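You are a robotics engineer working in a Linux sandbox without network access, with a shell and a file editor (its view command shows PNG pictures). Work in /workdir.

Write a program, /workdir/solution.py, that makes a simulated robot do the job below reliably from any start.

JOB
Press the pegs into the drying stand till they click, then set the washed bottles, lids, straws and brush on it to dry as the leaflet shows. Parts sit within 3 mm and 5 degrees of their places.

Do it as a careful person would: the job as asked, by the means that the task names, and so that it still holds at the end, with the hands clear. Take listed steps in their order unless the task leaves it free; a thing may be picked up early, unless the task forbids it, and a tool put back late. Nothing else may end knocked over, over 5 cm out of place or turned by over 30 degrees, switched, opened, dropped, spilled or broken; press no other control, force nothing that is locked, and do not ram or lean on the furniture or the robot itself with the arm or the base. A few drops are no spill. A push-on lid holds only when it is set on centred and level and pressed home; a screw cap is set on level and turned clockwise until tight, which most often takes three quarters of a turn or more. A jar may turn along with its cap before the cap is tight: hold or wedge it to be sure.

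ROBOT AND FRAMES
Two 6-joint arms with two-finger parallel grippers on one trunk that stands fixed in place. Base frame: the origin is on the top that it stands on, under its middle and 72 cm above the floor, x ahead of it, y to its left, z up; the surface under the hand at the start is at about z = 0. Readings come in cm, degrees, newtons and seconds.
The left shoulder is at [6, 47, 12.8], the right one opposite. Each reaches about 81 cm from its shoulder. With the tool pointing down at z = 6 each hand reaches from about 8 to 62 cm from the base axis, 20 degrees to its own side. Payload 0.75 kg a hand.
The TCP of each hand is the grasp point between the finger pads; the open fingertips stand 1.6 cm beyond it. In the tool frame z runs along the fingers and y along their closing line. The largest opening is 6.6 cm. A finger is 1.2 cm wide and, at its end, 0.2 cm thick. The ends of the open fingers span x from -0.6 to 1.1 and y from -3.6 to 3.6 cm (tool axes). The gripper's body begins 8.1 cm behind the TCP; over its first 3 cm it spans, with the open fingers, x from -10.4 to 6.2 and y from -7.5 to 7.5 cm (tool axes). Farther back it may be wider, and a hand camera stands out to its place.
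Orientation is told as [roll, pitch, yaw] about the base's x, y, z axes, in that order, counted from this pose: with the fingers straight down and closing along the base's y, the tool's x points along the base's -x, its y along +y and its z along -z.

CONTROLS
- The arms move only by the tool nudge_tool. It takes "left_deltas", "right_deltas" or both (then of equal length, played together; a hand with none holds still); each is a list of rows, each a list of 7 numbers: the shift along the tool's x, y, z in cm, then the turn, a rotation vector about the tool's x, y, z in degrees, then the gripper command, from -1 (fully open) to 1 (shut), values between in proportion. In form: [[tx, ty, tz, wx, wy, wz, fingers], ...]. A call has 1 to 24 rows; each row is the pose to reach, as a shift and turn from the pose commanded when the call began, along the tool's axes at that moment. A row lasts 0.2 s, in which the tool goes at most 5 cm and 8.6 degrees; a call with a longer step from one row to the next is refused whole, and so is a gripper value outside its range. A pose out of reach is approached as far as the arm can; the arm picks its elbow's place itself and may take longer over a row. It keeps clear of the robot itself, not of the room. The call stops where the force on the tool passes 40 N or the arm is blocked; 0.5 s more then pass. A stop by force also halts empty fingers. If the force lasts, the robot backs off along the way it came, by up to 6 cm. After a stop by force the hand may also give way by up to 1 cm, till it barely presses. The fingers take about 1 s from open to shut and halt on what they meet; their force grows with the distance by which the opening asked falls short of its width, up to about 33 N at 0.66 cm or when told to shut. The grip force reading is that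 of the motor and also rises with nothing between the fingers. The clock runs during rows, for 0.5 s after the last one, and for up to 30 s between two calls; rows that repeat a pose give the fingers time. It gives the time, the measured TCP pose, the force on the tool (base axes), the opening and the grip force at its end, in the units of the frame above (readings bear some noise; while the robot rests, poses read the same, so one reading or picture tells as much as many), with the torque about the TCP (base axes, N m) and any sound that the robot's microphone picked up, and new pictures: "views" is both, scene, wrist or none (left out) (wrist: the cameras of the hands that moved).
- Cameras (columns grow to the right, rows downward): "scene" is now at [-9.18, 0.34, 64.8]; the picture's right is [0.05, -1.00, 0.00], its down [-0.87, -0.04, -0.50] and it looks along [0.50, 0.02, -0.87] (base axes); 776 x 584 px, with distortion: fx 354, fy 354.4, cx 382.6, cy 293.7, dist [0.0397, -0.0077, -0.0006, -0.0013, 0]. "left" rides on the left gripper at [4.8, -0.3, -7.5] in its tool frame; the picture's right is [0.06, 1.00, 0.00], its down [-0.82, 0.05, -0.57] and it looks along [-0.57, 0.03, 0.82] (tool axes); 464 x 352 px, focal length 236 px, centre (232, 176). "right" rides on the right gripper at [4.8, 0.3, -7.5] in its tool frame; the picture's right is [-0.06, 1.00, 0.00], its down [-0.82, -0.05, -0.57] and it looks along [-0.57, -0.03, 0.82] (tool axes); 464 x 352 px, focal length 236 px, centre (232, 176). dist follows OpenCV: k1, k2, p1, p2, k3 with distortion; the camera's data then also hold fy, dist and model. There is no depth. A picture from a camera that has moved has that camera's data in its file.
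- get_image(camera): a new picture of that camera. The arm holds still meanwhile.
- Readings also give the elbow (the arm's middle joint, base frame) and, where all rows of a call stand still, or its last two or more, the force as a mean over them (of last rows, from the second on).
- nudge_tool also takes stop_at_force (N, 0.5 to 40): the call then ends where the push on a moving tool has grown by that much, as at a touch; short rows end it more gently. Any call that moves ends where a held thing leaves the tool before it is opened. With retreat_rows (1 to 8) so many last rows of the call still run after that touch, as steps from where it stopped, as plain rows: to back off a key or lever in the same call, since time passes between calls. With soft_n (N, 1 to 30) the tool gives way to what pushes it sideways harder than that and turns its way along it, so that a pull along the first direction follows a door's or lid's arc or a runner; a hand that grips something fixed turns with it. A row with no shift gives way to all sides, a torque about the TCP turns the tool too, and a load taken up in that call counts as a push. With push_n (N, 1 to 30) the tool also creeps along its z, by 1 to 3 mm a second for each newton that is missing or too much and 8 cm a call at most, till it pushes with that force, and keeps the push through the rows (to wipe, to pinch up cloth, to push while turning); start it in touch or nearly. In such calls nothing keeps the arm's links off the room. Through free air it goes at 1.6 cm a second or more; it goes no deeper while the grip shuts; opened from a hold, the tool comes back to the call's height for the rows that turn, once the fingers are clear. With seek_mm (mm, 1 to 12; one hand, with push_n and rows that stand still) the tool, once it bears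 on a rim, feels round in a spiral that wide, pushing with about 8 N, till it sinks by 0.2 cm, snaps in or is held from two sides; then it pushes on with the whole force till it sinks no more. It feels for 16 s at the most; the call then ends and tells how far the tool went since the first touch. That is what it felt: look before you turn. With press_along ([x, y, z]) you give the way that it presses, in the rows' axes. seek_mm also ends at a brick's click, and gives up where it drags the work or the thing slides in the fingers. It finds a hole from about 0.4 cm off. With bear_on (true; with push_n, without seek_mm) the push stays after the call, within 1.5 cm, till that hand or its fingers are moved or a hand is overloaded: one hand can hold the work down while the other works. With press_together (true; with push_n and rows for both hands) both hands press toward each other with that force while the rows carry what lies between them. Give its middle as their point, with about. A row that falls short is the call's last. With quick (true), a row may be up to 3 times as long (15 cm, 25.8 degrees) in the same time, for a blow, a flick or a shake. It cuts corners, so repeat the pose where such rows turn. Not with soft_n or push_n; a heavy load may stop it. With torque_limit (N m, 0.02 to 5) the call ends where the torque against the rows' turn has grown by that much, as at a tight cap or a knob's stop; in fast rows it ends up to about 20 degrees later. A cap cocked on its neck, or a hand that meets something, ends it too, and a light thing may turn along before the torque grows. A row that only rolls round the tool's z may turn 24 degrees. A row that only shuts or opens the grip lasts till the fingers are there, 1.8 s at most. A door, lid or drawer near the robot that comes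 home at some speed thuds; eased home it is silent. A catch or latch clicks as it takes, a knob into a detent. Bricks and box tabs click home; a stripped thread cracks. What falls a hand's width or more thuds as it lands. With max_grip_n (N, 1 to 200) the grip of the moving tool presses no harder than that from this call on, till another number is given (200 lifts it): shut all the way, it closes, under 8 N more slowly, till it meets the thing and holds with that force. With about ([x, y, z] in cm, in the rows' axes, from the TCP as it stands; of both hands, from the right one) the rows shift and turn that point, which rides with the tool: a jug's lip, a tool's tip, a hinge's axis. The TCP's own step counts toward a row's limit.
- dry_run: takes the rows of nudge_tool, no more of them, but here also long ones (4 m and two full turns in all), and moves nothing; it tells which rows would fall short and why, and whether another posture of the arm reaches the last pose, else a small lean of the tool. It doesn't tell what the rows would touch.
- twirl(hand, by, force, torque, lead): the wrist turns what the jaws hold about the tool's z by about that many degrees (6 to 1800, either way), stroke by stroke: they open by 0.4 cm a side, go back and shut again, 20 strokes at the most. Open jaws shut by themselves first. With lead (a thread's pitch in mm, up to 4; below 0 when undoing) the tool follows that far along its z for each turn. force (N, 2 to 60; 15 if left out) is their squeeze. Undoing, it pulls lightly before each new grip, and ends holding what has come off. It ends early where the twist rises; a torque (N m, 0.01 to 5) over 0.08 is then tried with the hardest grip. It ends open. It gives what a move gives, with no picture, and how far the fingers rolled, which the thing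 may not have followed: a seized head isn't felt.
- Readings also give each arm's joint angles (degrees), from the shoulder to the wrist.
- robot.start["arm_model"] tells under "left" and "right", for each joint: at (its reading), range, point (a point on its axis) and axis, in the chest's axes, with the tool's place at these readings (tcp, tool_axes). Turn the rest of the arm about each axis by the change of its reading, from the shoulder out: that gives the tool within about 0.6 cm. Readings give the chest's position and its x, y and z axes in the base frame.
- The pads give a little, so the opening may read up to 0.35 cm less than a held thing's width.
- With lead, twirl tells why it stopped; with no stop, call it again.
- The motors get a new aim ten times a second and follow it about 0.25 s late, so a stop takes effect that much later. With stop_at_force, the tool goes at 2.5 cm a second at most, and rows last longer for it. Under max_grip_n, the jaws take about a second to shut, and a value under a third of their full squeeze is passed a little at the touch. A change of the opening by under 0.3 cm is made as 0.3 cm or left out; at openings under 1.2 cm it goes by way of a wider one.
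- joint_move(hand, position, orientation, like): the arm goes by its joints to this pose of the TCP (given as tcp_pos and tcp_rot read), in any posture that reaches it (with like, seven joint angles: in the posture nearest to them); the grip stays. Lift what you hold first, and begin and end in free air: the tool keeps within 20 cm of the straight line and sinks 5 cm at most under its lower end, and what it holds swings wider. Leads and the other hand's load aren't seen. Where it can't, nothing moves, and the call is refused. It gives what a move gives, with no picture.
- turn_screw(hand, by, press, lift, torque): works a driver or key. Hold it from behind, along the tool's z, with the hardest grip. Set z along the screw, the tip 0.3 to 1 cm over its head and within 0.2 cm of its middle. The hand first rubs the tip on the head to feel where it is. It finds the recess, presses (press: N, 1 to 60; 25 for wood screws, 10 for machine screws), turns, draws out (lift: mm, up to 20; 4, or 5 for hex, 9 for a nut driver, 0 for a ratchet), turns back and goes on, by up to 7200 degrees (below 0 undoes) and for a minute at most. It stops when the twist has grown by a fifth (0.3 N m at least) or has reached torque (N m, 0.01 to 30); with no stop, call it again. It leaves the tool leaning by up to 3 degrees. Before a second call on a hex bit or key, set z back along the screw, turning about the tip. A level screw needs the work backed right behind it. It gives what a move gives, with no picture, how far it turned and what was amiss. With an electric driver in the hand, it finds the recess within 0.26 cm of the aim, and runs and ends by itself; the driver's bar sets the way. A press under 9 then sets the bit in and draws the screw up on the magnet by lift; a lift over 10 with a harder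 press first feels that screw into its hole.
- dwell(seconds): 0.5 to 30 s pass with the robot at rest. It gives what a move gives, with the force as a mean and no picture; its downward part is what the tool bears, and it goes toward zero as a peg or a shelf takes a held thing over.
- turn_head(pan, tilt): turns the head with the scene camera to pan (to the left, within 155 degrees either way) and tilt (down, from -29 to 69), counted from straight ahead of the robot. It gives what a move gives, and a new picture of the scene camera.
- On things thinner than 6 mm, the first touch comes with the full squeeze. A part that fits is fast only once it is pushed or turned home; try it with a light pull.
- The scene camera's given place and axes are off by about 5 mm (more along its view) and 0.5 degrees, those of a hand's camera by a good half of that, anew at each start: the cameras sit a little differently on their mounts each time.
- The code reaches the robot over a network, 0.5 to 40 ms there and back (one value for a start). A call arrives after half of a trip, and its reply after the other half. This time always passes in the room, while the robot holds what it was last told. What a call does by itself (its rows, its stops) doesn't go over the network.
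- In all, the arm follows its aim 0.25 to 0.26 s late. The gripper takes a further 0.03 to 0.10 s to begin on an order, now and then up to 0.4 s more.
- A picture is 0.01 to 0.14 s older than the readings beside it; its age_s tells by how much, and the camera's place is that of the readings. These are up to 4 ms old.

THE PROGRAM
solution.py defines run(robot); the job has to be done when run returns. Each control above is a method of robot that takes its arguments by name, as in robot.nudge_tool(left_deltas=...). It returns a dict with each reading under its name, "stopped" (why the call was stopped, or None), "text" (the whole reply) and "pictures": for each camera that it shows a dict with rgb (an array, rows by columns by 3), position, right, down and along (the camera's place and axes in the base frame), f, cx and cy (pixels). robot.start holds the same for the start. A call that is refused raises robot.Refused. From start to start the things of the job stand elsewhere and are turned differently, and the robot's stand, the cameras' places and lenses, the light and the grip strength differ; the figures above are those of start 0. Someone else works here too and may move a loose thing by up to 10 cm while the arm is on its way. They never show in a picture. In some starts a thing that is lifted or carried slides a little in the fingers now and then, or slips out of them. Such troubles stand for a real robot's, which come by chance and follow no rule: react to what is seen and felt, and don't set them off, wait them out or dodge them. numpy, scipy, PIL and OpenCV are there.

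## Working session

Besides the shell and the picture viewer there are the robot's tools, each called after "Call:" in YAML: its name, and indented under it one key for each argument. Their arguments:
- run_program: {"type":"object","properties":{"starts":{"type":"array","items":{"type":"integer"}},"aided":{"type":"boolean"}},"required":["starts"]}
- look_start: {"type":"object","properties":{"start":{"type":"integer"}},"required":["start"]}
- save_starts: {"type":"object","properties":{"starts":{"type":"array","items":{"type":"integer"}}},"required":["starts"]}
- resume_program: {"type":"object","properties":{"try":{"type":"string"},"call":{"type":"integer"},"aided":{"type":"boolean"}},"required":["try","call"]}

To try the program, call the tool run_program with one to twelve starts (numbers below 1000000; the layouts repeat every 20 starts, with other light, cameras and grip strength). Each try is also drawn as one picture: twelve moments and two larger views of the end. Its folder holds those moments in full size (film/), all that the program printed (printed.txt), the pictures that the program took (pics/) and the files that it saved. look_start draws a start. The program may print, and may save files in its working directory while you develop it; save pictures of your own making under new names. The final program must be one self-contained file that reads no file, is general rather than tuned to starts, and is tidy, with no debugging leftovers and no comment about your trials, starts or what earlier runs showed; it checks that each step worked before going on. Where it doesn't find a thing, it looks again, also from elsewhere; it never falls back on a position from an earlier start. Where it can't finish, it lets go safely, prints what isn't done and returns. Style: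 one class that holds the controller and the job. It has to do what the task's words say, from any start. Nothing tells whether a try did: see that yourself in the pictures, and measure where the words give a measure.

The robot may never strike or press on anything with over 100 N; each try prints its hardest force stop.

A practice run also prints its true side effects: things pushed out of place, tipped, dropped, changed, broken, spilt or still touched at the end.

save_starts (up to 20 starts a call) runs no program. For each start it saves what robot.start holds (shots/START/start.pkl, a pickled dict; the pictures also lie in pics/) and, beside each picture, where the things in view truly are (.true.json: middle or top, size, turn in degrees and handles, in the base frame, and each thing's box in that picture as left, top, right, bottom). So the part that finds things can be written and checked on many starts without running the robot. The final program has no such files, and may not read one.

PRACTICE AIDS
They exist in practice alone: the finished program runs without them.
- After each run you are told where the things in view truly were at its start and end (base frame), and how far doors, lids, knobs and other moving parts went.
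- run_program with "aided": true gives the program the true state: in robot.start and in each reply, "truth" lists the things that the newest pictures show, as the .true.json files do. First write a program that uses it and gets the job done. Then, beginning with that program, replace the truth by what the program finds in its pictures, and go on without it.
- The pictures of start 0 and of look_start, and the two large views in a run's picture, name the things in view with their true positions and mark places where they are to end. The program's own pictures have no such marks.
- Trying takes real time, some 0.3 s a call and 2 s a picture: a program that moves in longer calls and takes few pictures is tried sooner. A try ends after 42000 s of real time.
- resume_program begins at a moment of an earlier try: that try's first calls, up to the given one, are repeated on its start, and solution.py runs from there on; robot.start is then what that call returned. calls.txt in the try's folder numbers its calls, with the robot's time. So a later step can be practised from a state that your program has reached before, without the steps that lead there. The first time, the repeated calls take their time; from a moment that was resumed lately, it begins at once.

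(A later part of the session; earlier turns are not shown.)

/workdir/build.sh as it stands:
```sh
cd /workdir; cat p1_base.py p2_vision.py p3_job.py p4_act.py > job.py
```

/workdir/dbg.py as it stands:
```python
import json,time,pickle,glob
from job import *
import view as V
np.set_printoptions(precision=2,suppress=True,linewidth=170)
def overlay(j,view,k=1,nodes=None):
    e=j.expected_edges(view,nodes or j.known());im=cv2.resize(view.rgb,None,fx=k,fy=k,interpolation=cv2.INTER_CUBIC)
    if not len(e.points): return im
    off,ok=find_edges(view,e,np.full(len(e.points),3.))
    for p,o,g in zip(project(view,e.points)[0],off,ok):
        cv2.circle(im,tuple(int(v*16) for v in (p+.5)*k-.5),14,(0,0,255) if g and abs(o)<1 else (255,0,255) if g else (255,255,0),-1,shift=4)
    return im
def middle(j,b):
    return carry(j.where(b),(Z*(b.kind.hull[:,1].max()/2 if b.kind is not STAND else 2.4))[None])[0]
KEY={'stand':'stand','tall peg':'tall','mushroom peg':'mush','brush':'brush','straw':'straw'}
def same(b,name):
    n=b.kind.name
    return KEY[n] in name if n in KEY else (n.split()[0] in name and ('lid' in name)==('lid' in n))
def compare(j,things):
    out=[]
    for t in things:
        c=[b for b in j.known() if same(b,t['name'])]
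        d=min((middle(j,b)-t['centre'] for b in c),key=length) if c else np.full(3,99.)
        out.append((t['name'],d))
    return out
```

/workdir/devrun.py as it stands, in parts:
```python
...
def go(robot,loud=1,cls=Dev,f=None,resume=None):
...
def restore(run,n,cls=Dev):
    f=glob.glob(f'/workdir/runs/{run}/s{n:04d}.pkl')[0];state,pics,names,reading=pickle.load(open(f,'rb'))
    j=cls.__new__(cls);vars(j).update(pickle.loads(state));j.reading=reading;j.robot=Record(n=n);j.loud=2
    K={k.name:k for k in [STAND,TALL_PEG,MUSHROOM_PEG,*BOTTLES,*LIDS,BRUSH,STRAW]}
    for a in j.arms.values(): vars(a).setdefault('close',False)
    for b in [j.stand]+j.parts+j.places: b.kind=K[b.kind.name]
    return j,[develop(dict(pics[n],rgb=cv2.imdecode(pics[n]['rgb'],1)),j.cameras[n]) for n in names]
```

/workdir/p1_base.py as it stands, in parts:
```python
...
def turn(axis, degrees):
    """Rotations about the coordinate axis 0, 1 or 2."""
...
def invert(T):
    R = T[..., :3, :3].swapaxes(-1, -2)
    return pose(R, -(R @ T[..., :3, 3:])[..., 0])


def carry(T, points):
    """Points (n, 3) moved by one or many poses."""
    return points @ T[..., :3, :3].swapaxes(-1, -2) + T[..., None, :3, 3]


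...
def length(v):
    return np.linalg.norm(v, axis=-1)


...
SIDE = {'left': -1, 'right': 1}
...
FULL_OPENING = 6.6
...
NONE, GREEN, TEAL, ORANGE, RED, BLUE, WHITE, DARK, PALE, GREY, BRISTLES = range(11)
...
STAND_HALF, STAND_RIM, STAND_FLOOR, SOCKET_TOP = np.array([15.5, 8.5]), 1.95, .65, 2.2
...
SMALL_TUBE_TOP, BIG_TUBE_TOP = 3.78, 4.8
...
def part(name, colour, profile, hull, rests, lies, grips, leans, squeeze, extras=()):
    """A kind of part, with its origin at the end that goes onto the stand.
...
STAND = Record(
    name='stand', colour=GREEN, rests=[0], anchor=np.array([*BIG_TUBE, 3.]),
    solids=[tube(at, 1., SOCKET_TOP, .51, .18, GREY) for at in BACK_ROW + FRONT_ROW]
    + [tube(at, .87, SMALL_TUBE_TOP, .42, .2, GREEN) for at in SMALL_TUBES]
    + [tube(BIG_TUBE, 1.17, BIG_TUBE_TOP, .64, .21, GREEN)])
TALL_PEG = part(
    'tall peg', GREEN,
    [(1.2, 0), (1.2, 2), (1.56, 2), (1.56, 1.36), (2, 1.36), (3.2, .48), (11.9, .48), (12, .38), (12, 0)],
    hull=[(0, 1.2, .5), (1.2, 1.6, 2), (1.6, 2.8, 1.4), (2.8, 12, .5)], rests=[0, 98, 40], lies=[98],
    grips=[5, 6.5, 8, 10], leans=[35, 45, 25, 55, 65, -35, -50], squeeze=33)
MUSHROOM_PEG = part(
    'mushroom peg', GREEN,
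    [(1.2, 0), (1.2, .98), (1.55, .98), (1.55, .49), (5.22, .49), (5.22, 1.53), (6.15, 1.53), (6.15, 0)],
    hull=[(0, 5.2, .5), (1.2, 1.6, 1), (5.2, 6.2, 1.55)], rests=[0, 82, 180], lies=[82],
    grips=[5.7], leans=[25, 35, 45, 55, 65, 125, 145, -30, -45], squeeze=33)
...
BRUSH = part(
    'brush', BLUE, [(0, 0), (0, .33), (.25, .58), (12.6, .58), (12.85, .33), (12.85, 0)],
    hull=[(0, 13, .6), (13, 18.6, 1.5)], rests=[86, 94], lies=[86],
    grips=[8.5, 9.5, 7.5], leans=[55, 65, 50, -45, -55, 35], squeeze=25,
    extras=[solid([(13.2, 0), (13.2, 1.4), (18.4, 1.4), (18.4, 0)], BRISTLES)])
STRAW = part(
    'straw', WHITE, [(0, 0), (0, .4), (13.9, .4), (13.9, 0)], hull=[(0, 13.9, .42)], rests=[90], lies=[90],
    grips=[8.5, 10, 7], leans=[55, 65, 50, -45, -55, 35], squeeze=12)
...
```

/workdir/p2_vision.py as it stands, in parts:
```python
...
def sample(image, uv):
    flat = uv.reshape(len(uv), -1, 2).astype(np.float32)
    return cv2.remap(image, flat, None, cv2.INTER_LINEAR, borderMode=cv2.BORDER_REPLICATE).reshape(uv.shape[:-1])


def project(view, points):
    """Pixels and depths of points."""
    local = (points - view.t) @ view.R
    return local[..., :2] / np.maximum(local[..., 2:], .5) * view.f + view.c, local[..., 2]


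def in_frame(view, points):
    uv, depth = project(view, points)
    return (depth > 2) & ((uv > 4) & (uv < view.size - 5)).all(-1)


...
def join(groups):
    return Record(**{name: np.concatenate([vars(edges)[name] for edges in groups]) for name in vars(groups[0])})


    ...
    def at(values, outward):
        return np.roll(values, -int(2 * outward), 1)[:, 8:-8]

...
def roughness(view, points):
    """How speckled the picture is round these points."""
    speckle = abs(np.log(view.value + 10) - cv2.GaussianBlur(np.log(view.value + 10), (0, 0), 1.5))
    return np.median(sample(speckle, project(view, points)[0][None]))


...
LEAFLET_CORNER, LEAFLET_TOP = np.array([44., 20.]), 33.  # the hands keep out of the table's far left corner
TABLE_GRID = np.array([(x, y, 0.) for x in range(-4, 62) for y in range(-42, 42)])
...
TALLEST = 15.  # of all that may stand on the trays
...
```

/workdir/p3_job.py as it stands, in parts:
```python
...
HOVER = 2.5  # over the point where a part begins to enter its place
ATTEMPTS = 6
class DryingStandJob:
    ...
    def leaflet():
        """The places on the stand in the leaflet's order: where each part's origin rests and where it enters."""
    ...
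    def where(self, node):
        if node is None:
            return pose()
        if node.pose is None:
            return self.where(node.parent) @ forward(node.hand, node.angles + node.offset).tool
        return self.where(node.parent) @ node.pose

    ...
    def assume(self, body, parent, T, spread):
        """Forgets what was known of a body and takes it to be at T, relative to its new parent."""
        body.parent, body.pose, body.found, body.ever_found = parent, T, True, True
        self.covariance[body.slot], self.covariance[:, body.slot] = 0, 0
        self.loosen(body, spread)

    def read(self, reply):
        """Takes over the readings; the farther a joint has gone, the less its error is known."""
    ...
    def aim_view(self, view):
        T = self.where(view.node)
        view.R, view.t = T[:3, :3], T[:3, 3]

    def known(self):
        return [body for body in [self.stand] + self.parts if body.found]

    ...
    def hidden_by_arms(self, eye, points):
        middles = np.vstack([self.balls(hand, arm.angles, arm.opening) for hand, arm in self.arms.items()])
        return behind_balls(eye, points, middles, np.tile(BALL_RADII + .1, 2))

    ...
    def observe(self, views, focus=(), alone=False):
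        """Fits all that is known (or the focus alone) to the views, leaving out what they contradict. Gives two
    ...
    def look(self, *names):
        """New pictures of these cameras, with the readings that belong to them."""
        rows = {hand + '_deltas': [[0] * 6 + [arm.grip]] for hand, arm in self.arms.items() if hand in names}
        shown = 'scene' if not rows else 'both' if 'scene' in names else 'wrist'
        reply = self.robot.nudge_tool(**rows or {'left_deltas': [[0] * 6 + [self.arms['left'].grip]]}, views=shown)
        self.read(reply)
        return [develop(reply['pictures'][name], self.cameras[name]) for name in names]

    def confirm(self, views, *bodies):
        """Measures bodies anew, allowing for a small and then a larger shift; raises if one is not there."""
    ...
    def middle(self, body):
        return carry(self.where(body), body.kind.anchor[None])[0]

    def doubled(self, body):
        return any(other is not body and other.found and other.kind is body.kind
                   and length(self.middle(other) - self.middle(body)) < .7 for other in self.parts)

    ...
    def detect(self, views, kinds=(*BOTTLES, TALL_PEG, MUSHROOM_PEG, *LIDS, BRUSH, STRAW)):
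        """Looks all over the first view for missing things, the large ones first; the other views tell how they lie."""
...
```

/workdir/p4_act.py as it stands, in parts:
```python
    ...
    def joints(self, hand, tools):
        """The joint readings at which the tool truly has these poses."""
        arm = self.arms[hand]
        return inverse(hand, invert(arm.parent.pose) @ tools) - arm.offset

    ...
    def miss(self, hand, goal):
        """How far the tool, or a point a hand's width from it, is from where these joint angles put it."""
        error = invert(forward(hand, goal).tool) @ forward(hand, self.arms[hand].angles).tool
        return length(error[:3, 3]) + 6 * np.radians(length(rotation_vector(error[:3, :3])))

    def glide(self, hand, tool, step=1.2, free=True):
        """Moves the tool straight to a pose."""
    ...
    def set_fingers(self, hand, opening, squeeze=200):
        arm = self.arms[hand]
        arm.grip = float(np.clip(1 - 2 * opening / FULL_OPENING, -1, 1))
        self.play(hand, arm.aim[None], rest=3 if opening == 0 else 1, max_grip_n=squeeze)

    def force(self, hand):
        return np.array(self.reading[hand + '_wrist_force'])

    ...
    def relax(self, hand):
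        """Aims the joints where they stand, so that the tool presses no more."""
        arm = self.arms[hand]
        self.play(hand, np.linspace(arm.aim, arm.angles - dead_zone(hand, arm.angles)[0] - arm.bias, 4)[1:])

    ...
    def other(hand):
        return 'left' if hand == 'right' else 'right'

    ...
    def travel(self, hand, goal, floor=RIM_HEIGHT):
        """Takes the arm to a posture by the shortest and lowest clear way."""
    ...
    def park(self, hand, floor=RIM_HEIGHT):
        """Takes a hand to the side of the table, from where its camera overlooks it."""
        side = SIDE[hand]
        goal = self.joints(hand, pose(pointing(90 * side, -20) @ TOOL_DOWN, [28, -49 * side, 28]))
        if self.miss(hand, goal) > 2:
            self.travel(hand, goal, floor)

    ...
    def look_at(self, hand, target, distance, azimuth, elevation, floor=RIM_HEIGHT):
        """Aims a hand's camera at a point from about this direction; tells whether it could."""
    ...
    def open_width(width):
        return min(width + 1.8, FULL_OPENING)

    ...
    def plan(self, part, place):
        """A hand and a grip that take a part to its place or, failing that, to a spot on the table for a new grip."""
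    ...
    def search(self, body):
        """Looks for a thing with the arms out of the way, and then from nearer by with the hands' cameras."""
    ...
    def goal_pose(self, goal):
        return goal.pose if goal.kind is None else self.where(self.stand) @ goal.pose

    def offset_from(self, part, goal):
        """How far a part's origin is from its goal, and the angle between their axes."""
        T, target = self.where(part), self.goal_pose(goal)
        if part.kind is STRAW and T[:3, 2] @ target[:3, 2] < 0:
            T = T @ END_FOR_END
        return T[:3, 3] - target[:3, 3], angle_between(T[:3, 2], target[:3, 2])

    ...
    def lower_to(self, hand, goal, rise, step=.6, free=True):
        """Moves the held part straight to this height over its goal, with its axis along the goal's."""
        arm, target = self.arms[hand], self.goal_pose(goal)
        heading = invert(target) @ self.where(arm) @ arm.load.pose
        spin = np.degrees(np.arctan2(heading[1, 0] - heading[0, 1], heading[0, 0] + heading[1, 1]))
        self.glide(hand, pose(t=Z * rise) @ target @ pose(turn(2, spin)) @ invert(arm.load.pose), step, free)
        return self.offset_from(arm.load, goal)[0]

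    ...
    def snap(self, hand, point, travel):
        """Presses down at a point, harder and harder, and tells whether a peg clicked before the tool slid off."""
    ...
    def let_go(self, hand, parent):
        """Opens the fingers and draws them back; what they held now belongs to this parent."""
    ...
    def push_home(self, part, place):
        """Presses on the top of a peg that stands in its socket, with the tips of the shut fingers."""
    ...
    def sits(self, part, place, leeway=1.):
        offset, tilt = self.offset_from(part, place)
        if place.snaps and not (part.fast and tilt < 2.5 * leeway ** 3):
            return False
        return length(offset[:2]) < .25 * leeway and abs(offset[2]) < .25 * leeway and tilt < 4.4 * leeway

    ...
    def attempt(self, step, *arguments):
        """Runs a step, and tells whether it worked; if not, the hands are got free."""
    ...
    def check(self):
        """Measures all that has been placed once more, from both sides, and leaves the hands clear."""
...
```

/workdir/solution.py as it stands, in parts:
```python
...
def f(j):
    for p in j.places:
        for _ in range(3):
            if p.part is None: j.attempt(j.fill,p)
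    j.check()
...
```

View /workdir/v/a.png

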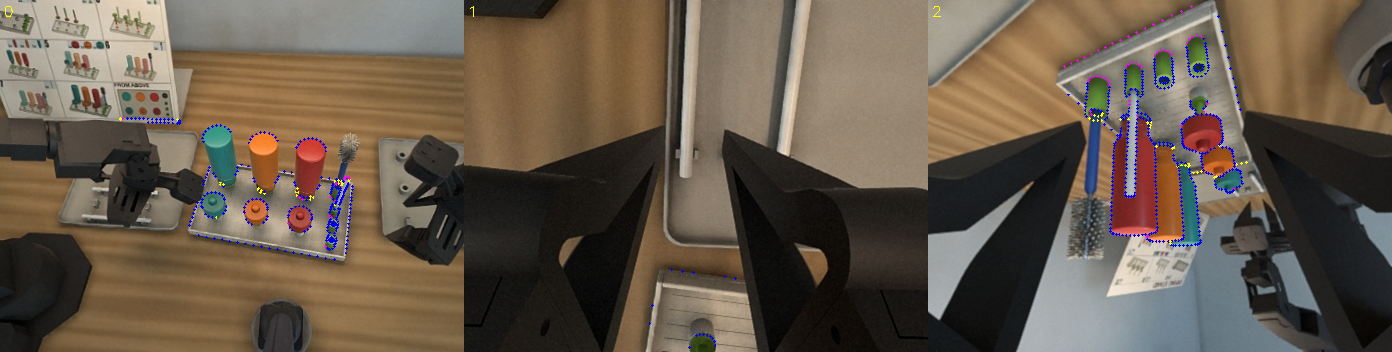

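```bash
cd /workdir; cat > ed.py <<'E'
class F:
    def __init__(s,n): s.n=n;s.t=open(n).read()
    def __enter__(s): return s
    def __exit__(s,e,*a):
        if not e: open(s.n,'w').write(s.t)
    def r(s,a,b,n=1):
        assert s.t.count(a)>=1 and (n==0 or s.t.count(a)==n),(s.t.count(a),a)
        s.t=s.t.replace(a,b)
    def between(s,a,b,new):
        i=s.t.index(a);k=s.t.index(b,i) if b else len(s.t);s.t=s.t[:i]+new+s.t[k:]
E
python3 - <<'E'
from ed import F
with F('p1_base.py') as f:
    f.r("NONE, GREEN, TEAL, ORANGE, RED, BLUE, WHITE, DARK, PALE, GREY, BRISTLES = range(11)","NONE, GREEN, TEAL, ORANGE, RED, BLUE, WHITE, DARK, PALE, GREY, BRISTLES, SHADED = range(12)")
    f.r("SMALL_TUBE_TOP, BIG_TUBE_TOP = 3.78, 4.8","SMALL_TUBE_TOP, BIG_TUBE_TOP, TUBE_FLOOR = 3.78, 4.8, .8")
    f.r("leans, squeeze, extras=()):","leans, squeeze, spare=1.8, extras=()):")
    f.r("squeeze: grip force.","squeeze: grip force; spare: how much wider than the part the fingers open.")
    f.r("squeeze=squeeze, top=shape.h.max(), anchor=Z * shape.h.max() / 2)","squeeze=squeeze, spare=spare, top=shape.h.max(),\n                  anchor=Z * shape.h.max() / 2)")
    f.r("-55, 35], squeeze=12)","-55, 35], squeeze=12, spare=.9)")
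with F('p2_vision.py') as f:
    f.r("WHITE: (.1, .3, .6), DARK","WHITE: (.1, .3, .6), SHADED: (-.15, .3, .85), DARK")
    f.r("like[PALE] = like[WHITE] = (","like[PALE] = like[WHITE] = like[SHADED] = (")
    f.r("""    normals = np.where(flip[:, None], -normals, normals)
""","""    normals = np.where(flip[:, None], -normals, normals)
    # the flank of an upright white thing may be darker than what is behind it
    inner = np.where((inner == WHITE) & (abs(tangents[:, 2]) > .4 * length(tangents)), SHADED, inner)
""")
    f.r("""        else:
            found = sample(view.like[colour], inner) - sample(view.like[colour], outer)
""","""        elif colour == SHADED:
            ratio = np.log(sample(view.level[colour], inner).clip(10) / sample(view.level[colour], outer).clip(10))
            found = (np.maximum(ratio, -.6 * ratio) / .25).clip(0, 1) * sample(view.like[colour], inner)
        else:
            found = sample(view.like[colour], inner) - sample(view.like[colour], outer)
""")
    f.r("""            gate = ((.75 - brighter) / .15).clip(0, 1)
""","""            gate = ((.75 - brighter) / .15).clip(0, 1)
        elif colour == SHADED:
            ratio = np.log(at(level, -1.5).clip(10) / at(level, 1.5).clip(10))
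            falls, gate = falls * np.sign(ratio), at(like, -1.5) * ((np.maximum(ratio, -.7 * ratio) - .04) / .1).clip(0, 1)
""")
with F('p3_job.py') as f:
    f.r("DEPTHS = (.3, .8, 1.2, 1.5)","DEPTHS = (.3, .7, 1., 1.3)  # of a part's axis beyond the TCP")
    f.r("self.bare, self.clicked = np.zeros(len(TABLE_GRID), bool), False","self.bare, self.clicked, self.tried, self.refuted = np.zeros(len(TABLE_GRID), bool), False, [], []")
    f.r("place(STRAW, at, STAND_FLOOR,","place(STRAW, at, TUBE_FLOOR,")
    f.r("BIG_TUBE, STAND_FLOOR, BIG_TUBE_TOP)","BIG_TUBE, TUBE_FLOOR, BIG_TUBE_TOP)")
    f.r("snaps=kind in (TALL_PEG, MUSHROOM_PEG))","snaps=kind in (TALL_PEG, MUSHROOM_PEG),\n                          guides=kind in (BRUSH, STRAW))")
    f.r("needed = {body.number: .5 if any(body is other for other in focus) else .35 for body in bodies}",
        "needed = {body.number: .5 if any(body is other for other in focus) else .35 for body in bodies}")
    f.r("""            body.found = body.parent is not None and body.parent.pose is None
        raise""","""            body.found = self.held(body)
            self.refuted.append(self.middle(body))
        raise""")
    f.r("""                if body.parent is not None and body.parent.pose is None:
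                    self.loosen(body, [.8""","""                if self.held(body):
                    self.loosen(body, [.8""")
    f.r("""        if node.parent is not None and node.parent.pose is None:
            axes = self.where(node.parent)
        else:
            axes = pose(t=T[:3, 3] + T[:3, 2] * getattr(getattr(node, 'kind', None), 'top', 0) / 2)
""","""        if self.held(node):
            axes = self.where(node.parent)
        else:
            axes = pose(t=T[:3, 3] if node is self.stand else self.middle(node))
""")
    f.r("""    def loosen(self, node, spread):""","""    def held(self, body):
        return any(body.parent is arm for arm in self.arms.values())

    def placed(self, body):
        return any(body is place.part for place in self.places)

    def loosen(self, node, spread):""")
    f.r("~(spots[:, :2] > LEAFLET_CORNER + 2).all(1)","(spots[:, :2] < LEAFLET_CORNER + (0 if colour == WHITE else 2)).any(1)")
    f.r("""        return Record(score=total.max() / count + .04 * guess.usual, pose=pose(t=slides[total.argmax()] * (count > guess.size)) @ guess.pose)
""","""        doubt = sum(length(views[0].t + ray - middle) < 2 for middle in self.refuted) if kind is STRAW else 0
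        return Record(score=total.max() / count + .04 * guess.usual - .3 * (1 - .5 ** doubt),
                      pose=pose(t=slides[total.argmax()] * (count > guess.size)) @ guess.pose)
""")
    f.r("""            missing = [body for body in [self.stand] + self.parts if body.kind is kind and not body.found]
""","""            missing = [body for body in [self.stand] + self.parts
                       if body.kind is kind and not body.found and not self.recall(views, body)]
""")
    f.between("    def adopt(",None,'''    def recall(self, views, body):
        """Tells whether a lost part is still in or at a place on the stand where it was last known to be."""
        if body is self.stand or not (body.ever_found and self.stand.found):
            return False
        last, seats = self.where(body), [self.goal_pose(place) for place in self.places if place.kind is body.kind]
        return any(self.adopt(views, body, T) for seat in seats if length(self.middle(body)[:2] - seat[:2, 3]) < 2.5
                   for T in (seat, last))

    def adopt(self, views, body, T):
        """Takes a guessed pose for a body if its outline fits there."""
        kind, before, upright = body.kind, (body.parent, body.pose, body.ever_found), abs(T[2, 2]) > .99
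        if kind is BRUSH and not upright:
            head = np.array([(x, y, z) for x in (-.6, .6) for y in (-.6, .6) for z in np.linspace(14, 17.5, 12)])
            T = max(T, T @ pose(turn(1, 180), Z * kind.top), key=lambda end: roughness(views[0], carry(end, head)))
        on_stand = kind is not STAND and (abs(invert(self.where(self.stand)) @ T)[:2, 3] < STAND_HALF).all()
        parent = self.stand if on_stand and self.stand.found else None
        self.assume(body, parent, invert(self.where(parent)) @ T, [.7, .7, .02, .05, .05, 3] if kind is STAND
                    else [.5, .5, .4, 1, 1, 1] if upright else [.6, .6, .6, 4, 4, 5])
        if body.number in self.observe(views, [body], alone=kind is not STAND)[0] and not self.doubled(body):
            return True
        body.found, (body.parent, body.pose, body.ever_found) = False, before
        return False

    def survey(self):
        """Checks the things against new pictures; those that are missing are sought with the arms out of the way."""
        views = self.look('scene', *self.arms)
        self.loosen(self.stand, [.1, .1, 0, 0, 0, .3])
        for body in [self.nodes[number] for number in sorted(self.observe(views)[1])]:
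            if not self.placed(body) and (self.stand.found or body.parent is not self.stand):
                with suppress(RuntimeError):
                    self.confirm(views, body)
        if len(self.known()) <= len(self.parts):
            for hand in self.arms:
                self.park(hand, TALLEST)
            views = self.look('scene', *self.arms)
            self.detect(views[:1], [STAND])
            self.observe(views)
            self.detect(views)
        self.aim_view(views[0])
        visible = in_frame(views[0], TABLE_GRID) & ~self.hidden_by_arms(views[0].t, TABLE_GRID)
        self.bare[visible] = sample(views[0].wood, project(views[0], TABLE_GRID[visible])[0][None])[0] > .5
''')
with F('p4_act.py') as f:
    f.between("            if arm.load is not None and arm.opening < arm.held_width","            if reply['stopped']:\n                raise",'''            if arm.load is not None and arm.opening < arm.held_width - .45:
                self.read(self.robot.dwell(seconds=1.5))
                part, arm.held_width = arm.load, arm.opening
                if arm.opening < .3:
                    part.parent, part.pose, part.found, arm.load, arm.close = None, self.where(part), False, None, False
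                raise RuntimeError(f'the {part.kind.name} has slipped in the {hand} hand')
''')
    f.r("""        routes = [ends]
        for rise in (2, 4, 7, 10, 14, 19, 25):
""","""        least = floor + 1 - tools[0, 2, 3]
        routes = [ends] * int(least < 0)
        for rise in (rise for rise in (2, 4, 7, 10, 14, 19, 25) if rise > least):
""")
    f.r("""        best, least = None, -.6
""","""        best, most = None, -.6
""")
    f.r("""            if spare > least:
                best, least = route, spare""","""            if spare > most:
                best, most = route, spare""")
    f.r("""        cost[(tools[..., 2, 2] > -.2)""","""        for tool in self.tried:
            cost += 3 * np.exp(-length(((tools - tool)[..., :3, :] * [2, 2, 2, 1]).reshape(*cost.shape, 12)))
        cost[(tools[..., 2, 2] > -.2)""")
    f.r("0, STAND_FLOOR) - .1","0, .8) - .1")
    f.r("station[good], self.open_width(width), obstacles, floor)","station[good], self.open_width(kind, width), obstacles, floor)")
    f.r("""    def open_width(width):
        return min(width + 1.8, FULL_OPENING)""","""    def open_width(kind, width):
        return min(width + kind.spare, FULL_OPENING)""")
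    f.r("self.set_fingers(hand, self.open_width(plan.width))","self.tried.append(plan.pick)\n        self.set_fingers(hand, self.open_width(part.kind, plan.width))")
    f.r("""        if self.miss(hand, self.joints(hand, tool)) > .25:
            self.glide(hand, tool)
""","""        if self.force(hand) @ tool[:3, 2] < -13:
            raise RuntimeError(f'the fingers meet something beside the {part.kind.name}')
        if self.miss(hand, self.joints(hand, tool)) > .25:
            self.glide(hand, tool)
""")
    f.r("""        self.travel(hand, self.joints(hand, pose(t=Z * (goal.entry + HOVER)) @ tools[0]))
""","""        self.tried.append(tools[0])
        self.travel(hand, self.joints(hand, pose(t=Z * (goal.entry + HOVER)) @ tools[0]))
""")
    f.between("        rises = [] if goal.snaps","    def snap(",'''        if goal.snaps:
            return True
        for rise in np.r_[np.arange(goal.entry - 3, 1, -2.5), .6]:
            if self.lower_to(hand, goal, rise, free=False)[2] > rise + .4:
                return False
        for tries in range(4):
            if tries:
                self.lower_to(hand, goal, 1, free=False)
                self.lower_to(hand, goal, .5, free=False)
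            offset = self.lower_to(hand, goal, -.1 if goal.kind is None else .05, step=.25, free=False)
            if goal.guides or length(offset[:2]) < goal.slack:
                break
        return offset[2] < .45

''')
    f.r("slack=.4, snaps=False, kind=None)","slack=.4, snaps=False, guides=False, kind=None)")
    f.r("""        self.relax(hand)
        self.let_go(hand, None if goal.kind is None else self.stand)
""","""        if goal.snaps or length(self.force(hand)) > 7:
            self.relax(hand)
        self.let_go(hand, None if goal.kind is None else self.stand)
""")
    f.r("""            self.assume(part, parent, invert(self.where(parent)) @ self.where(part), [.15, .15, .2, 2, 2, 2])
        self.set_fingers(hand, self.open_width(arm.opening))
""","""            self.assume(part, parent, invert(self.where(parent)) @ self.where(part), [.15, .15, .2, 1.5, 1.5, 1])
        self.set_fingers(hand, min(arm.opening + (part.kind.spare if part else 1), FULL_OPENING))
""")
    f.between("    def search(","        last = self.middle(body)",'''    def search(self, body):
        """Looks for a missing thing from nearer by and from other sides, with the hands' cameras."""
''')
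    f.r("""                self.park(self.other(hand), floor)
                if self.look_at(hand, target, 30, SIDE[hand] * 65 + aside, 65, max(floor, 10)):""","""                self.park(self.other(hand), TALLEST)
                if self.look_at(hand, target, 30, SIDE[hand] * 65 + aside, 65, TALLEST):""")
    f.r("""        if not self.stand.found:
            self.search(self.stand)
        for hand in self.arms:
            for azimuth""","""        self.detect(self.look('scene'), [STAND])
        if not self.stand.found:
            self.search(self.stand)
        for hand in self.arms:
            for azimuth""")
    f.between("    def sits(","    def in_socket",'''    def sits(self, part, place, leeway=0.):
        offset, tilt = self.offset_from(part, place)
        if place.guides:  # a tube holds what is in it true enough
            mouth = offset + self.where(part)[:3, 2] * np.sign(self.where(part)[2, 2]) * place.entry
            return length(mouth[:2]) < .5 and abs(offset[2]) < .5 and tilt < 7
        if place.snaps and not (part.fast and tilt < 2.2 + 10 * leeway):
            return False
        return length(offset[:2]) < .2 + leeway and abs(offset[2]) < .25 + leeway and tilt < 3.5 + 10 * leeway

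''')
    f.r("""            if self.lower_to(hand, goal, rise, free=False)[2] > rise + .45:
                break""","""            if self.lower_to(hand, goal, rise, free=False)[2] > rise + .45 or self.force(hand)[2] > 9:
                break""")
    f.r("""        taken = [other.part for other in self.places]
        free = [part for part in self.parts if part.kind is place.kind and not any(part is other for other in taken)]
""","""        free = [part for part in self.parts if part.kind is place.kind and not self.placed(part)]
""")
    f.r("""            self.push_home(part, place)
        else:
""","""            self.push_home(part, place)
        elif not self.sits(part, place):
""")
    f.between("    def check(","def run(robot)",'''    def check(self, places):
        """Measures what has been put on these places once more, from both sides, and leaves the hands clear."""
        for hand in self.arms:
            self.park(hand)
        self.survey()
        filled, seen = [place for place in places if place.part is not None], []
        for place in filled:
            self.loosen(place.part, [.1, .1, .1, 1, 1, 1])
        for hand in self.arms:
            for azimuth in (35, 100):
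                if self.look_at(hand, self.where(self.stand)[:3, 3] + Z * 6, 30, SIDE[hand] * azimuth, 45):
                    seen += self.observe(self.look(hand, 'scene'))[0]
            self.park(hand)
        for place in filled:
            place.part.found = place.part.number in seen
            if not (place.part.found and self.sits(place.part, place, .06)):
                place.part = None

    def complete(self, places):
        """Fills these places in their order, and tells whether all of them passed the check afterwards."""
        for _ in range(3):
            for place in places:
                for _ in range(ATTEMPTS):
                    if place.part is None and (place.support is None or place.support.part is not None):
                        self.attempt(self.fill, place)
            if self.attempt(self.check, places) and all(place.part is not None for place in places):
                return True
        return False

    def run(self):
        if any(self.attempt(self.calibrate) for _ in range(3)):
            pegs_done = self.complete([place for place in self.places if place.snaps])
            if self.complete([place for place in self.places if not place.snaps]) and pegs_done:
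                return
        for hand in self.arms:
            self.attempt(self.park, hand)
        left = [place.kind.name for place in self.places if place.part is None]
        print('Not done:', ', '.join(left) or 'the last check')


''')
with F('devrun.py') as f:
    f.r("def check(s):\n        try: super().check()","def check(s,places):\n        try: super().check(places)")
    f.r("for p in s.places:\n                q=","for p in places:\n                q=")
    f.r("    for b in [j.stand]+j.parts+j.places:","    vars(j).setdefault('tried',[]);vars(j).setdefault('refuted',[])\n    for a,b in zip(j.places,j.leaflet()): vars(a).update({k:x for k,x in vars(b).items() if k not in('part','support')})\n    for b in [j.stand]+j.parts+j.places:")
E
sh build.sh; python3 - <<'E'
from devrun import *
for n in (600,602,608,621,627,644,647,660,663,672):
    j,v=restore('019_start0',n);j.loud=2
    p=j.nodes[21]
    try: j.confirm(v,p,j.stand)
    except RuntimeError as e: print(e)
    print('   ',j.offset_from(p,j.places[13]))
E
```

```text
[600 1212s]   obs [('straw', 94.0, 0.8), ('stand', 300.0, 0.86)] wrong []
    (array([-0.11, -0.21,  5.57]), np.float64(0.4391331737510555))
[602 1216s]   obs [('straw', 92.0, 0.76), ('stand', 292.0, 0.83)] wrong []
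    (array([-0.17,  0.15,  4.01]), np.float64(0.5035129527680782))
[608 1225s]   obs [('straw', 79.0, 0.84), ('stand', 278.0, 0.82)] wrong [('tall peg', 10)]
    (array([-0.  , -0.04,  2.1 ]), np.float64(0.15305110330451643))
[621 1246s]   obs [('straw', 80.0, 0.82), ('stand', 284.0, 0.82)] wrong [('tall peg', 10)]
    (array([-0.01, -0.01,  2.13]), np.float64(0.15107211277116075))
[627 1256s]   obs [('straw', 125.0, 0.78), ('stand', 368.0, 0.84)] wrong []
    (array([-0.06,  0.04,  0.03]), np.float64(0.35587533613786604))
[644 1293s]   obs [('straw', 90.0, 0.76), ('stand', 175.0, 0.91)] wrong []
    (array([0.62, 0.02, 5.43]), np.float64(2.387468213854639))
[647 1299s]   obs [('straw', 89.0, 0.56), ('stand', 207.0, 0.97)] wrong []
    (array([ 0.07, -0.09,  4.08]), np.float64(0.143151499196115))
[660 1322s]   obs [('straw', 0.0, 0.0), ('stand', 201.0, 0.88)] wrong [('straw', 21)]
[660 1322s]   obs [('straw', 87.0, 0.77)] wrong []
    (array([-1.73,  0.05,  5.45]), np.float64(7.242854242838383))
[663 1328s]   obs [('straw', 84.0, 0.73), ('stand', 160.0, 0.9)] wrong []
    (array([-0.07,  0.09,  4.12]), np.float64(0.2760229105935607))
[672 1343s]   obs [('straw', 95.0, 0.6), ('stand', 187.0, 0.88)] wrong [('brush', 20)]
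    (array([-0.05,  0.04, -0.03]), np.float64(2.368273394595304))
```

```bash
cd /workdir; cat > solution.py <<'E'
import sys; sys.path.insert(0,'/workdir')
import devrun
from devrun import *
def f(j):
    print(j.complete(j.places[6:]))
def run(robot): devrun.go(robot,2,f=f,resume=('019_start0',583))
E
```

```text
(no output)
```

Call:
resume_program:
  try: "019_start0"
  call: 583
  aided: true

```text
start 0: the program ran to its end; ended at 1406 s after 108 calls; force stops 0; side effects: none; picture: runs/020_start0/film.png
truly, at the start (base frame, cm): drying stand base middle [24.2, 2.9, 2.4], turned -98.0 degrees; teal open bottle middle [39.7, 25.5, 7.4], turned -1.0 degrees; teal bottle lid middle [32.0, 33.9, 2.1], turned -1.0 degrees; thick straw middle [20.2, 34.0, 1.8], turned -1.0 degrees; orange open bottle middle [40.0, 41.9, 7.4], turned -1.0 degrees; orange bottle lid middle [31.9, 25.7, 2.1], turned -1.0 degrees; thick straw middle [23.4, 34.0, 1.8], turned -1.0 degrees; red open bottle middle [39.8, 33.7, 7.4], turned -1.0 degrees; red bottle lid middle [32.2, 42.1, 2.1], turned -1.0 degrees; thick straw middle [26.6, 33.9, 1.8], turned -1.0 degrees; small brush middle [21.5, -31.6, 2.5], turned 86.0 degrees; tall peg middle [38.2, -25.1, 6.6], turned -3.0 degrees; mushroom peg middle [29.7, -24.7, 3.7], turned -3.0 degrees; tall peg middle [37.8, -32.6, 6.6], turned -3.0 degrees; mushroom peg middle [29.3, -32.1, 3.7], turned -3.0 degrees; tall peg middle [37.4, -40.1, 6.6], turned -3.0 degrees
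truly, at the end (base frame, cm): drying stand base middle [24.0, 2.7, 2.4], turned -98.0 degrees; teal open bottle middle [29.7, 12.7, 9.6], turned -98.0 degrees; teal bottle lid middle [21.3, 13.8, 7.1], turned -73.0 degrees; thick straw middle [19.8, -9.3, 7.8], turned -29.0 degrees; orange open bottle middle [28.6, 4.4, 9.6], turned 33.0 degrees; orange bottle lid middle [20.1, 5.6, 7.1], turned 98.0 degrees; thick straw middle [23.1, -9.6, 7.8], turned -15.0 degrees; red open bottle middle [27.5, -3.9, 9.6], turned 8.0 degrees; red bottle lid middle [19.0, -2.6, 7.1], turned -121.0 degrees; thick straw middle [16.4, -8.8, 7.8], turned -63.0 degrees; small brush middle [27.7, -10.3, 10.1], turned 139.0 degrees; tall peg middle [29.8, 12.8, 7.0], turned 113.0 degrees; tall peg middle [28.6, 4.5, 7.0], turned 73.0 degrees; mushroom peg middle [20.1, 5.7, 4.1], turned 124.0 degrees; tall peg middle [27.5, -3.8, 7.0], turned 70.0 degrees; mushroom peg middle [19.0, -2.7, 4.1], turned 118.0 degrees
True
[691 1406s] END real 235s
```

```bash
cd /workdir; grep -vE "glide|  obs.*wrong \[\]" runs/020_start0/log.txt | cut -c1-165; cp job.py solution.py
```

```text
[584 1172s] PLAN straw left cost 5.2 h 8.5 lean -45 at [23.88 34.07  1.7 ] q [ 59.  17. 123. -23.  82. 160.] [ 87.  39.  68. -48.  64. -94.]  0.2s
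[601 1213s]   held [-0.02 -0.13  5.81] 0.1 p 45.6 s -0.2 [-5.9   0.04  6.94] w 0.68 TRUE [12.59  0.96 13.6 ] tilt 0
[603 1216s]   held [-0.06  0.1   3.94] 0.5 p 45.6 s -0.3 [-5.9   0.07  6.97] w 0.68 TRUE [12.39  0.93 11.7 ] tilt 1
[609 1226s]   obs [('straw', 80.0, 0.79), ('stand', 285.0, 0.8)] wrong [('tall peg', 10)]
[609 1226s]   held [-0.01 -0.06  2.06] 0.1 p 45.4 s -0.4 [-5.88  0.1   7.  ] w 0.68 TRUE [12.39  0.93  9.8 ] tilt 0
[614 1234s]   obs [('straw', 122.0, 0.84), ('stand', 337.0, 0.82)] wrong [('tall peg', 10)]
[614 1234s] FREE straw [-0.07  0.11  0.04] 0.3 stand [24.5   2.58] TRUE [12.31  0.82  7.8 ] tilt 0
[615 1235s] PLAN straw left cost 4.6 h 8.5 lean 65 at [20.65 34.13  1.67] q [ 59.   2. 135. -16.  66. -24.] [ 90.  28.  99. -95.  42. 119.]  0.1s
[631 1268s]   held [-0.28  0.12  5.28] 0.8 p -66.6 s 0.1 [ 8.13 -0.03  4.34] w 0.7 TRUE [12.4 -2.7 13. ] tilt 1
[633 1271s]   held [-0.02  0.17  4.01] 0.4 p -66.9 s 0.0 [ 8.22 -0.02  4.27] w 0.7 TRUE [12.26 -2.42 11.8 ] tilt 0
[639 1280s]   held [-0.09  0.07  2.17] 0.3 p -67.4 s -0.2 [8.27 0.02 4.18] w 0.7 TRUE [12.37 -2.5   9.9 ] tilt 0
[644 1288s] FREE straw [-0.02  0.06  0.03] 0.3 stand [24.49  2.56] TRUE [12.37 -2.5   7.8 ] tilt 0
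[645 1290s] PLAN straw left cost 5.2 h 8.5 lean 55 at [27.09 34.    1.72] q [ -2.  -4. 148.  48.  51.  48.] [ 91.  25.  97. -74.  37.  98.]  0.2s
[662 1329s]   held [-0.01  0.16  5.26] 0.5 p -55.0 s -0.1 [7.26 0.01 5.86] w 0.67 TRUE [12.23 -5.85 13.  ] tilt 180
[664 1332s]   held [-0.01  0.11  3.99] 0.4 p -54.9 s -0.2 [7.28 0.01 5.88] w 0.67 TRUE [12.33 -5.84 11.8 ] tilt 180
[667 1337s]   held [-0.11  0.06  2.12] 0.6 p -55.4 s -0.3 [7.29 0.03 5.81] w 0.67 TRUE [12.46 -6.02  9.9 ] tilt 180
[672 1346s] FREE straw [-0.06  0.04  0.06] 0.5 stand [24.48  2.59] TRUE [12.45 -5.93  7.8 ] tilt 180
[687 1393s]   obs [] wrong [('tall peg', 9)]
[691 1406s] CHECK red bottle True [ 0.08 -0.1   0.04] 0.2 TRUE [6.05 4.38 9.6 ] tilt 180
[691 1406s] CHECK orange bottle True [-0.01 -0.03  0.05] 0.4 TRUE [-2.32  4.32  9.6 ] tilt 180
[691 1406s] CHECK teal bottle True [-0.01 -0.06  0.06] 0.2 TRUE [-10.7    4.25   9.6 ] tilt 180
[691 1406s] CHECK red lid True [0.07 0.06 0.06] 0.2 TRUE [ 5.94 -4.21  7.1 ] tilt 1
[691 1406s] CHECK orange lid True [ 0.03 -0.02  0.03] 0.3 TRUE [-2.33 -4.27  7.1 ] tilt 0
[691 1406s] CHECK teal lid True [ 0.01 -0.16  0.09] 0.6 TRUE [-10.62  -4.22   7.1 ] tilt 1
[691 1406s] CHECK brush True [ 0.03  0.03 -0.01] 0.4 TRUE [12.36  5.47 10.1 ] tilt 0
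[691 1406s] CHECK straw True [ 0.   -0.    0.07] 0.2 TRUE [12.31  0.82  7.8 ] tilt 0
[691 1406s] CHECK straw True [ 0.05 -0.02  0.05] 0.4 TRUE [12.47 -2.49  7.8 ] tilt 0
[691 1406s] CHECK straw True [-0.01 -0.04  0.07] 0.1 TRUE [12.45 -5.93  7.8 ] tilt 180
True
[691 1406s] END real 235s
```

View /workdir/runs/020_start0/film.png

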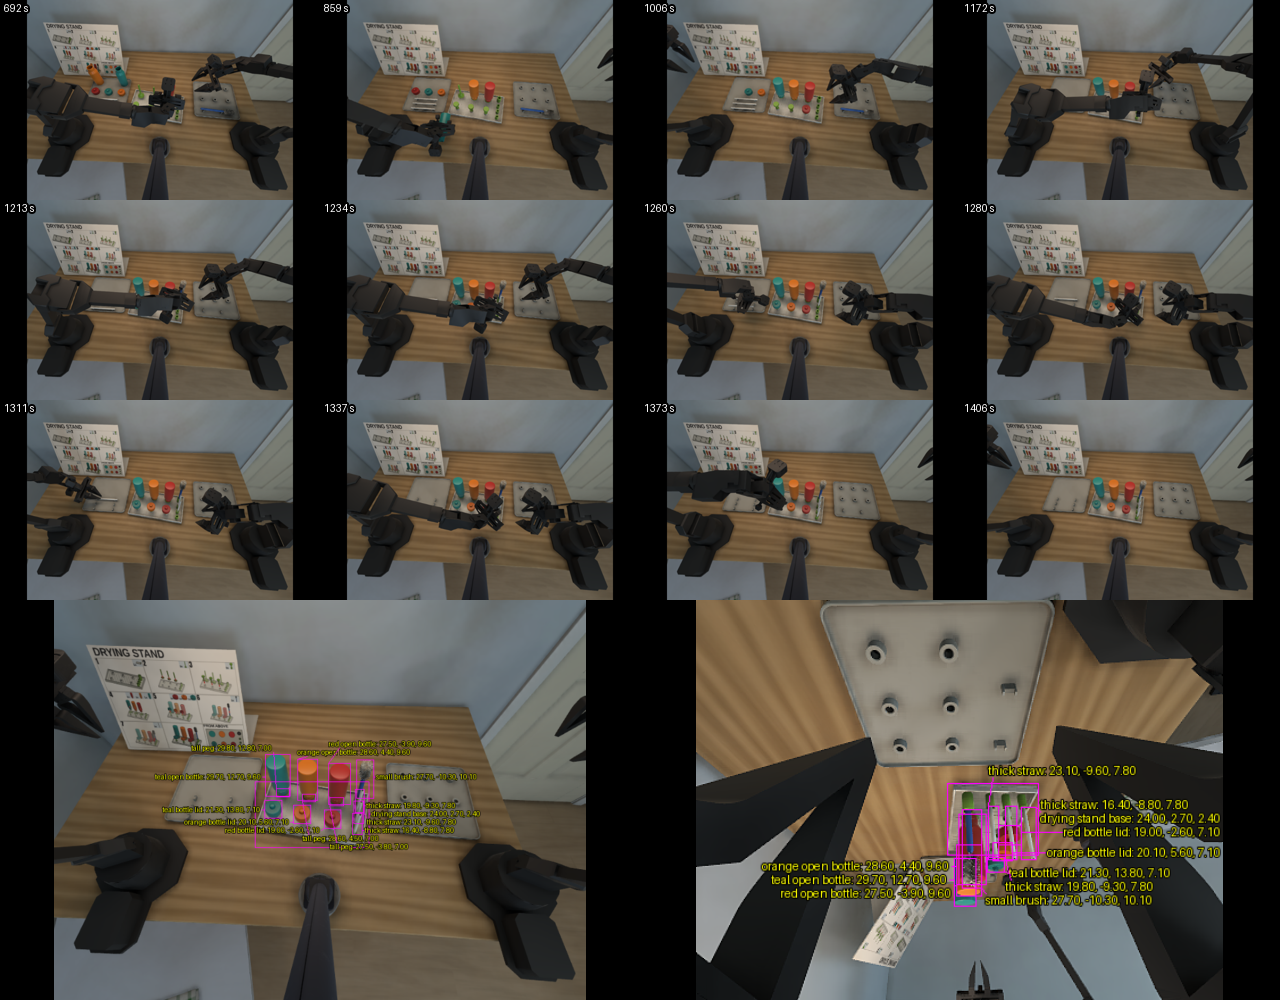

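Call:
run_program:
  starts: [102,103,104]

```text
start 102: the program ran to its end; ended at 1478 s after 748 calls; force stops 0; side effects: none; picture: runs/021_start102/film.png
truly, at the start (base frame, cm): drying stand base middle [26.1, 0.7, 2.4], turned -97.0 degrees; teal open bottle middle [39.8, 23.1, 7.4], turned 0.0 degrees; teal bottle lid middle [31.9, 31.3, 2.1], turned 0.0 degrees; thick straw middle [20.1, 31.2, 1.8], turned 0.0 degrees; orange open bottle middle [39.7, 39.5, 7.4], turned 0.0 degrees; orange bottle lid middle [32.0, 23.1, 2.1], turned 0.0 degrees; thick straw middle [23.3, 31.3, 1.8], turned 0.0 degrees; red open bottle middle [39.7, 31.3, 7.4], turned 0.0 degrees; red bottle lid middle [31.9, 39.5, 2.1], turned 0.0 degrees; thick straw middle [26.5, 31.3, 1.8], turned 0.0 degrees; small brush middle [21.1, -38.4, 2.5], turned 102.0 degrees; tall peg middle [35.3, -27.5, 6.6], turned 13.0 degrees; mushroom peg middle [27.0, -29.5, 3.7], turned 13.0 degrees; tall peg middle [37.0, -34.8, 6.6], turned 13.0 degrees; mushroom peg middle [28.7, -36.8, 3.7], turned 13.0 degrees; tall peg middle [38.7, -42.1, 6.6], turned 13.0 degrees
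truly, at the end (base frame, cm): drying stand base middle [26.1, 0.6, 2.4], turned -97.0 degrees; teal open bottle middle [31.6, 10.7, 9.6], turned -88.0 degrees; teal bottle lid middle [23.1, 11.7, 7.1], turned -82.0 degrees; thick straw middle [18.7, -11.0, 7.8], turned -37.0 degrees; orange open bottle middle [30.8, 2.4, 9.7], turned 34.0 degrees; orange bottle lid middle [22.2, 3.3, 7.1], turned 84.0 degrees; thick straw middle [22.1, -11.5, 7.8], turned -35.0 degrees; red open bottle middle [29.8, -5.8, 9.6], turned 2.0 degrees; red bottle lid middle [21.2, -4.9, 7.1], turned -136.0 degrees; thick straw middle [25.5, -11.9, 7.8], turned -20.0 degrees; small brush middle [29.8, -12.1, 10.1], turned 137.0 degrees; tall peg middle [31.7, 10.8, 7.0], turned 159.0 degrees; tall peg middle [30.7, 2.5, 7.1], turned -148.0 degrees; mushroom peg middle [22.2, 3.4, 4.1], turned -75.0 degrees; tall peg middle [29.7, -5.9, 7.0], turned 38.0 degrees; mushroom peg middle [21.2, -4.9, 4.1], turned -91.0 degrees
Setback: the orange bottle is not seen where it should be
Setback: the orange bottle is not seen where it should be
Setback: the orange lid is not seen where it should be
Setback: the right arm does not get where it is sent
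Setback: the right arm does not get where it is sent
Setback: the right arm does not get where it is sent

start 103: the program ran to its end; ended at 1546 s after 752 calls; force stops 0; side effects: none; picture: runs/021_start103/film.png
truly, at the start (base frame, cm): drying stand base middle [23.9, -1.0, 2.4], turned -83.0 degrees; teal open bottle middle [39.4, 23.8, 7.4], turned 1.0 degrees; teal bottle lid middle [31.5, 31.9, 2.1], turned 1.0 degrees; thick straw middle [19.6, 31.8, 1.8], turned 1.0 degrees; orange open bottle middle [39.2, 40.2, 7.4], turned 1.0 degrees; orange bottle lid middle [31.6, 23.7, 2.1], turned 1.0 degrees; thick straw middle [22.8, 31.8, 1.8], turned 1.0 degrees; red open bottle middle [39.3, 32.0, 7.4], turned 1.0 degrees; red bottle lid middle [31.4, 40.1, 2.1], turned 1.0 degrees; thick straw middle [26.0, 31.9, 1.8], turned 1.0 degrees; small brush middle [19.2, -38.4, 2.5], turned 103.0 degrees; tall peg middle [33.2, -27.3, 6.6], turned 14.0 degrees; mushroom peg middle [24.9, -29.4, 3.7], turned 14.0 degrees; tall peg middle [35.0, -34.5, 6.6], turned 14.0 degrees; mushroom peg middle [26.8, -36.6, 3.7], turned 14.0 degrees; tall peg middle [36.9, -41.8, 6.6], turned 14.0 degrees
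truly, at the end (base frame, cm): drying stand base middle [23.9, -1.1, 2.4], turned -83.0 degrees; teal open bottle middle [26.8, 10.1, 9.6], turned -105.0 degrees; teal bottle lid middle [18.3, 9.0, 7.1], turned -96.0 degrees; thick straw middle [19.4, -14.2, 7.8], turned -36.0 degrees; orange open bottle middle [27.9, 1.7, 9.7], turned 36.0 degrees; orange bottle lid middle [19.4, 0.7, 7.1], turned -86.0 degrees; thick straw middle [22.8, -13.8, 7.8], turned -31.0 degrees; red open bottle middle [29.0, -6.5, 9.6], turned -2.0 degrees; red bottle lid middle [20.3, -7.6, 7.1], turned -130.0 degrees; thick straw middle [26.2, -13.4, 7.8], turned -39.0 degrees; small brush middle [30.9, -12.4, 10.1], turned 131.0 degrees; tall peg middle [26.8, 10.1, 7.0], turned 109.0 degrees; tall peg middle [27.8, 1.8, 7.1], turned -161.0 degrees; mushroom peg middle [19.3, 0.7, 4.1], turned 136.0 degrees; tall peg middle [28.9, -6.6, 7.0], turned 111.0 degrees; mushroom peg middle [20.4, -7.6, 4.1], turned 141.0 degrees
Setback: the orange bottle is not seen where it should be
Setback: the orange bottle is not seen where it should be
Setback: the orange bottle is not seen where it should be
Setback: the left arm does not get where it is sent
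Setback: the left arm does not get where it is sent

start 104: the program ran to its end; ended at 1631 s after 799 calls; force stops 0; side effects: none; picture: runs/021_start104/film.png
truly, at the start (base frame, cm): drying stand base middle [25.5, -1.5, 2.4], turned -88.0 degrees; teal open bottle middle [39.6, 23.3, 7.4], turned 0.0 degrees; teal bottle lid middle [31.8, 31.5, 2.1], turned 0.0 degrees; thick straw middle [19.9, 31.5, 1.8], turned 0.0 degrees; orange open bottle middle [39.6, 39.7, 7.4], turned 0.0 degrees; orange bottle lid middle [31.8, 23.3, 2.1], turned 0.0 degrees; thick straw middle [23.1, 31.5, 1.8], turned 0.0 degrees; red open bottle middle [39.6, 31.5, 7.4], turned 0.0 degrees; red bottle lid middle [31.8, 39.7, 2.1], turned 0.0 degrees; thick straw middle [26.3, 31.5, 1.8], turned 0.0 degrees; small brush middle [21.2, -34.2, 2.5], turned 86.0 degrees; tall peg middle [37.9, -27.9, 6.6], turned -3.0 degrees; mushroom peg middle [29.4, -27.4, 3.7], turned -3.0 degrees; tall peg middle [37.5, -35.3, 6.6], turned -3.0 degrees; mushroom peg middle [29.0, -34.9, 3.7], turned -3.0 degrees; tall peg middle [37.1, -42.8, 6.6], turned -3.0 degrees
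truly, at the end (base frame, cm): drying stand base middle [25.5, -1.6, 2.4], turned -88.0 degrees; teal open bottle middle [29.4, 9.3, 9.7], turned 46.0 degrees; teal bottle lid middle [21.0, 9.0, 7.1], turned -94.0 degrees; thick straw middle [19.9, -14.2, 7.8], turned -41.0 degrees; orange open bottle middle [29.6, 0.9, 9.6], turned -73.0 degrees; orange bottle lid middle [21.1, 0.7, 7.1], turned 69.0 degrees; thick straw middle [23.2, -14.1, 7.8], turned -21.0 degrees; red open bottle middle [30.1, -7.4, 9.6], turned 19.0 degrees; red bottle lid middle [21.5, -7.7, 7.1], turned -161.0 degrees; thick straw middle [26.7, -14.0, 7.8], turned -45.0 degrees; small brush middle [31.3, -13.8, 10.1], turned 142.0 degrees; tall peg middle [29.4, 9.3, 7.1], turned 156.0 degrees; tall peg middle [29.7, 0.9, 7.0], turned -169.0 degrees; mushroom peg middle [21.1, 0.7, 4.1], turned -98.0 degrees; tall peg middle [30.0, -7.5, 7.0], turned 26.0 degrees; mushroom peg middle [21.4, -7.8, 4.1], turned -120.0 degrees
Setback: the red bottle has slipped in the left hand
Setback: the orange bottle is not seen where it should be
Setback: the orange bottle is not seen where it should be
Setback: the orange bottle is not seen where it should be
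Setback: the left arm does not get where it is sent
Setback: the left arm does not get where it is sent
Setback: the left arm does not get where it is sent
```

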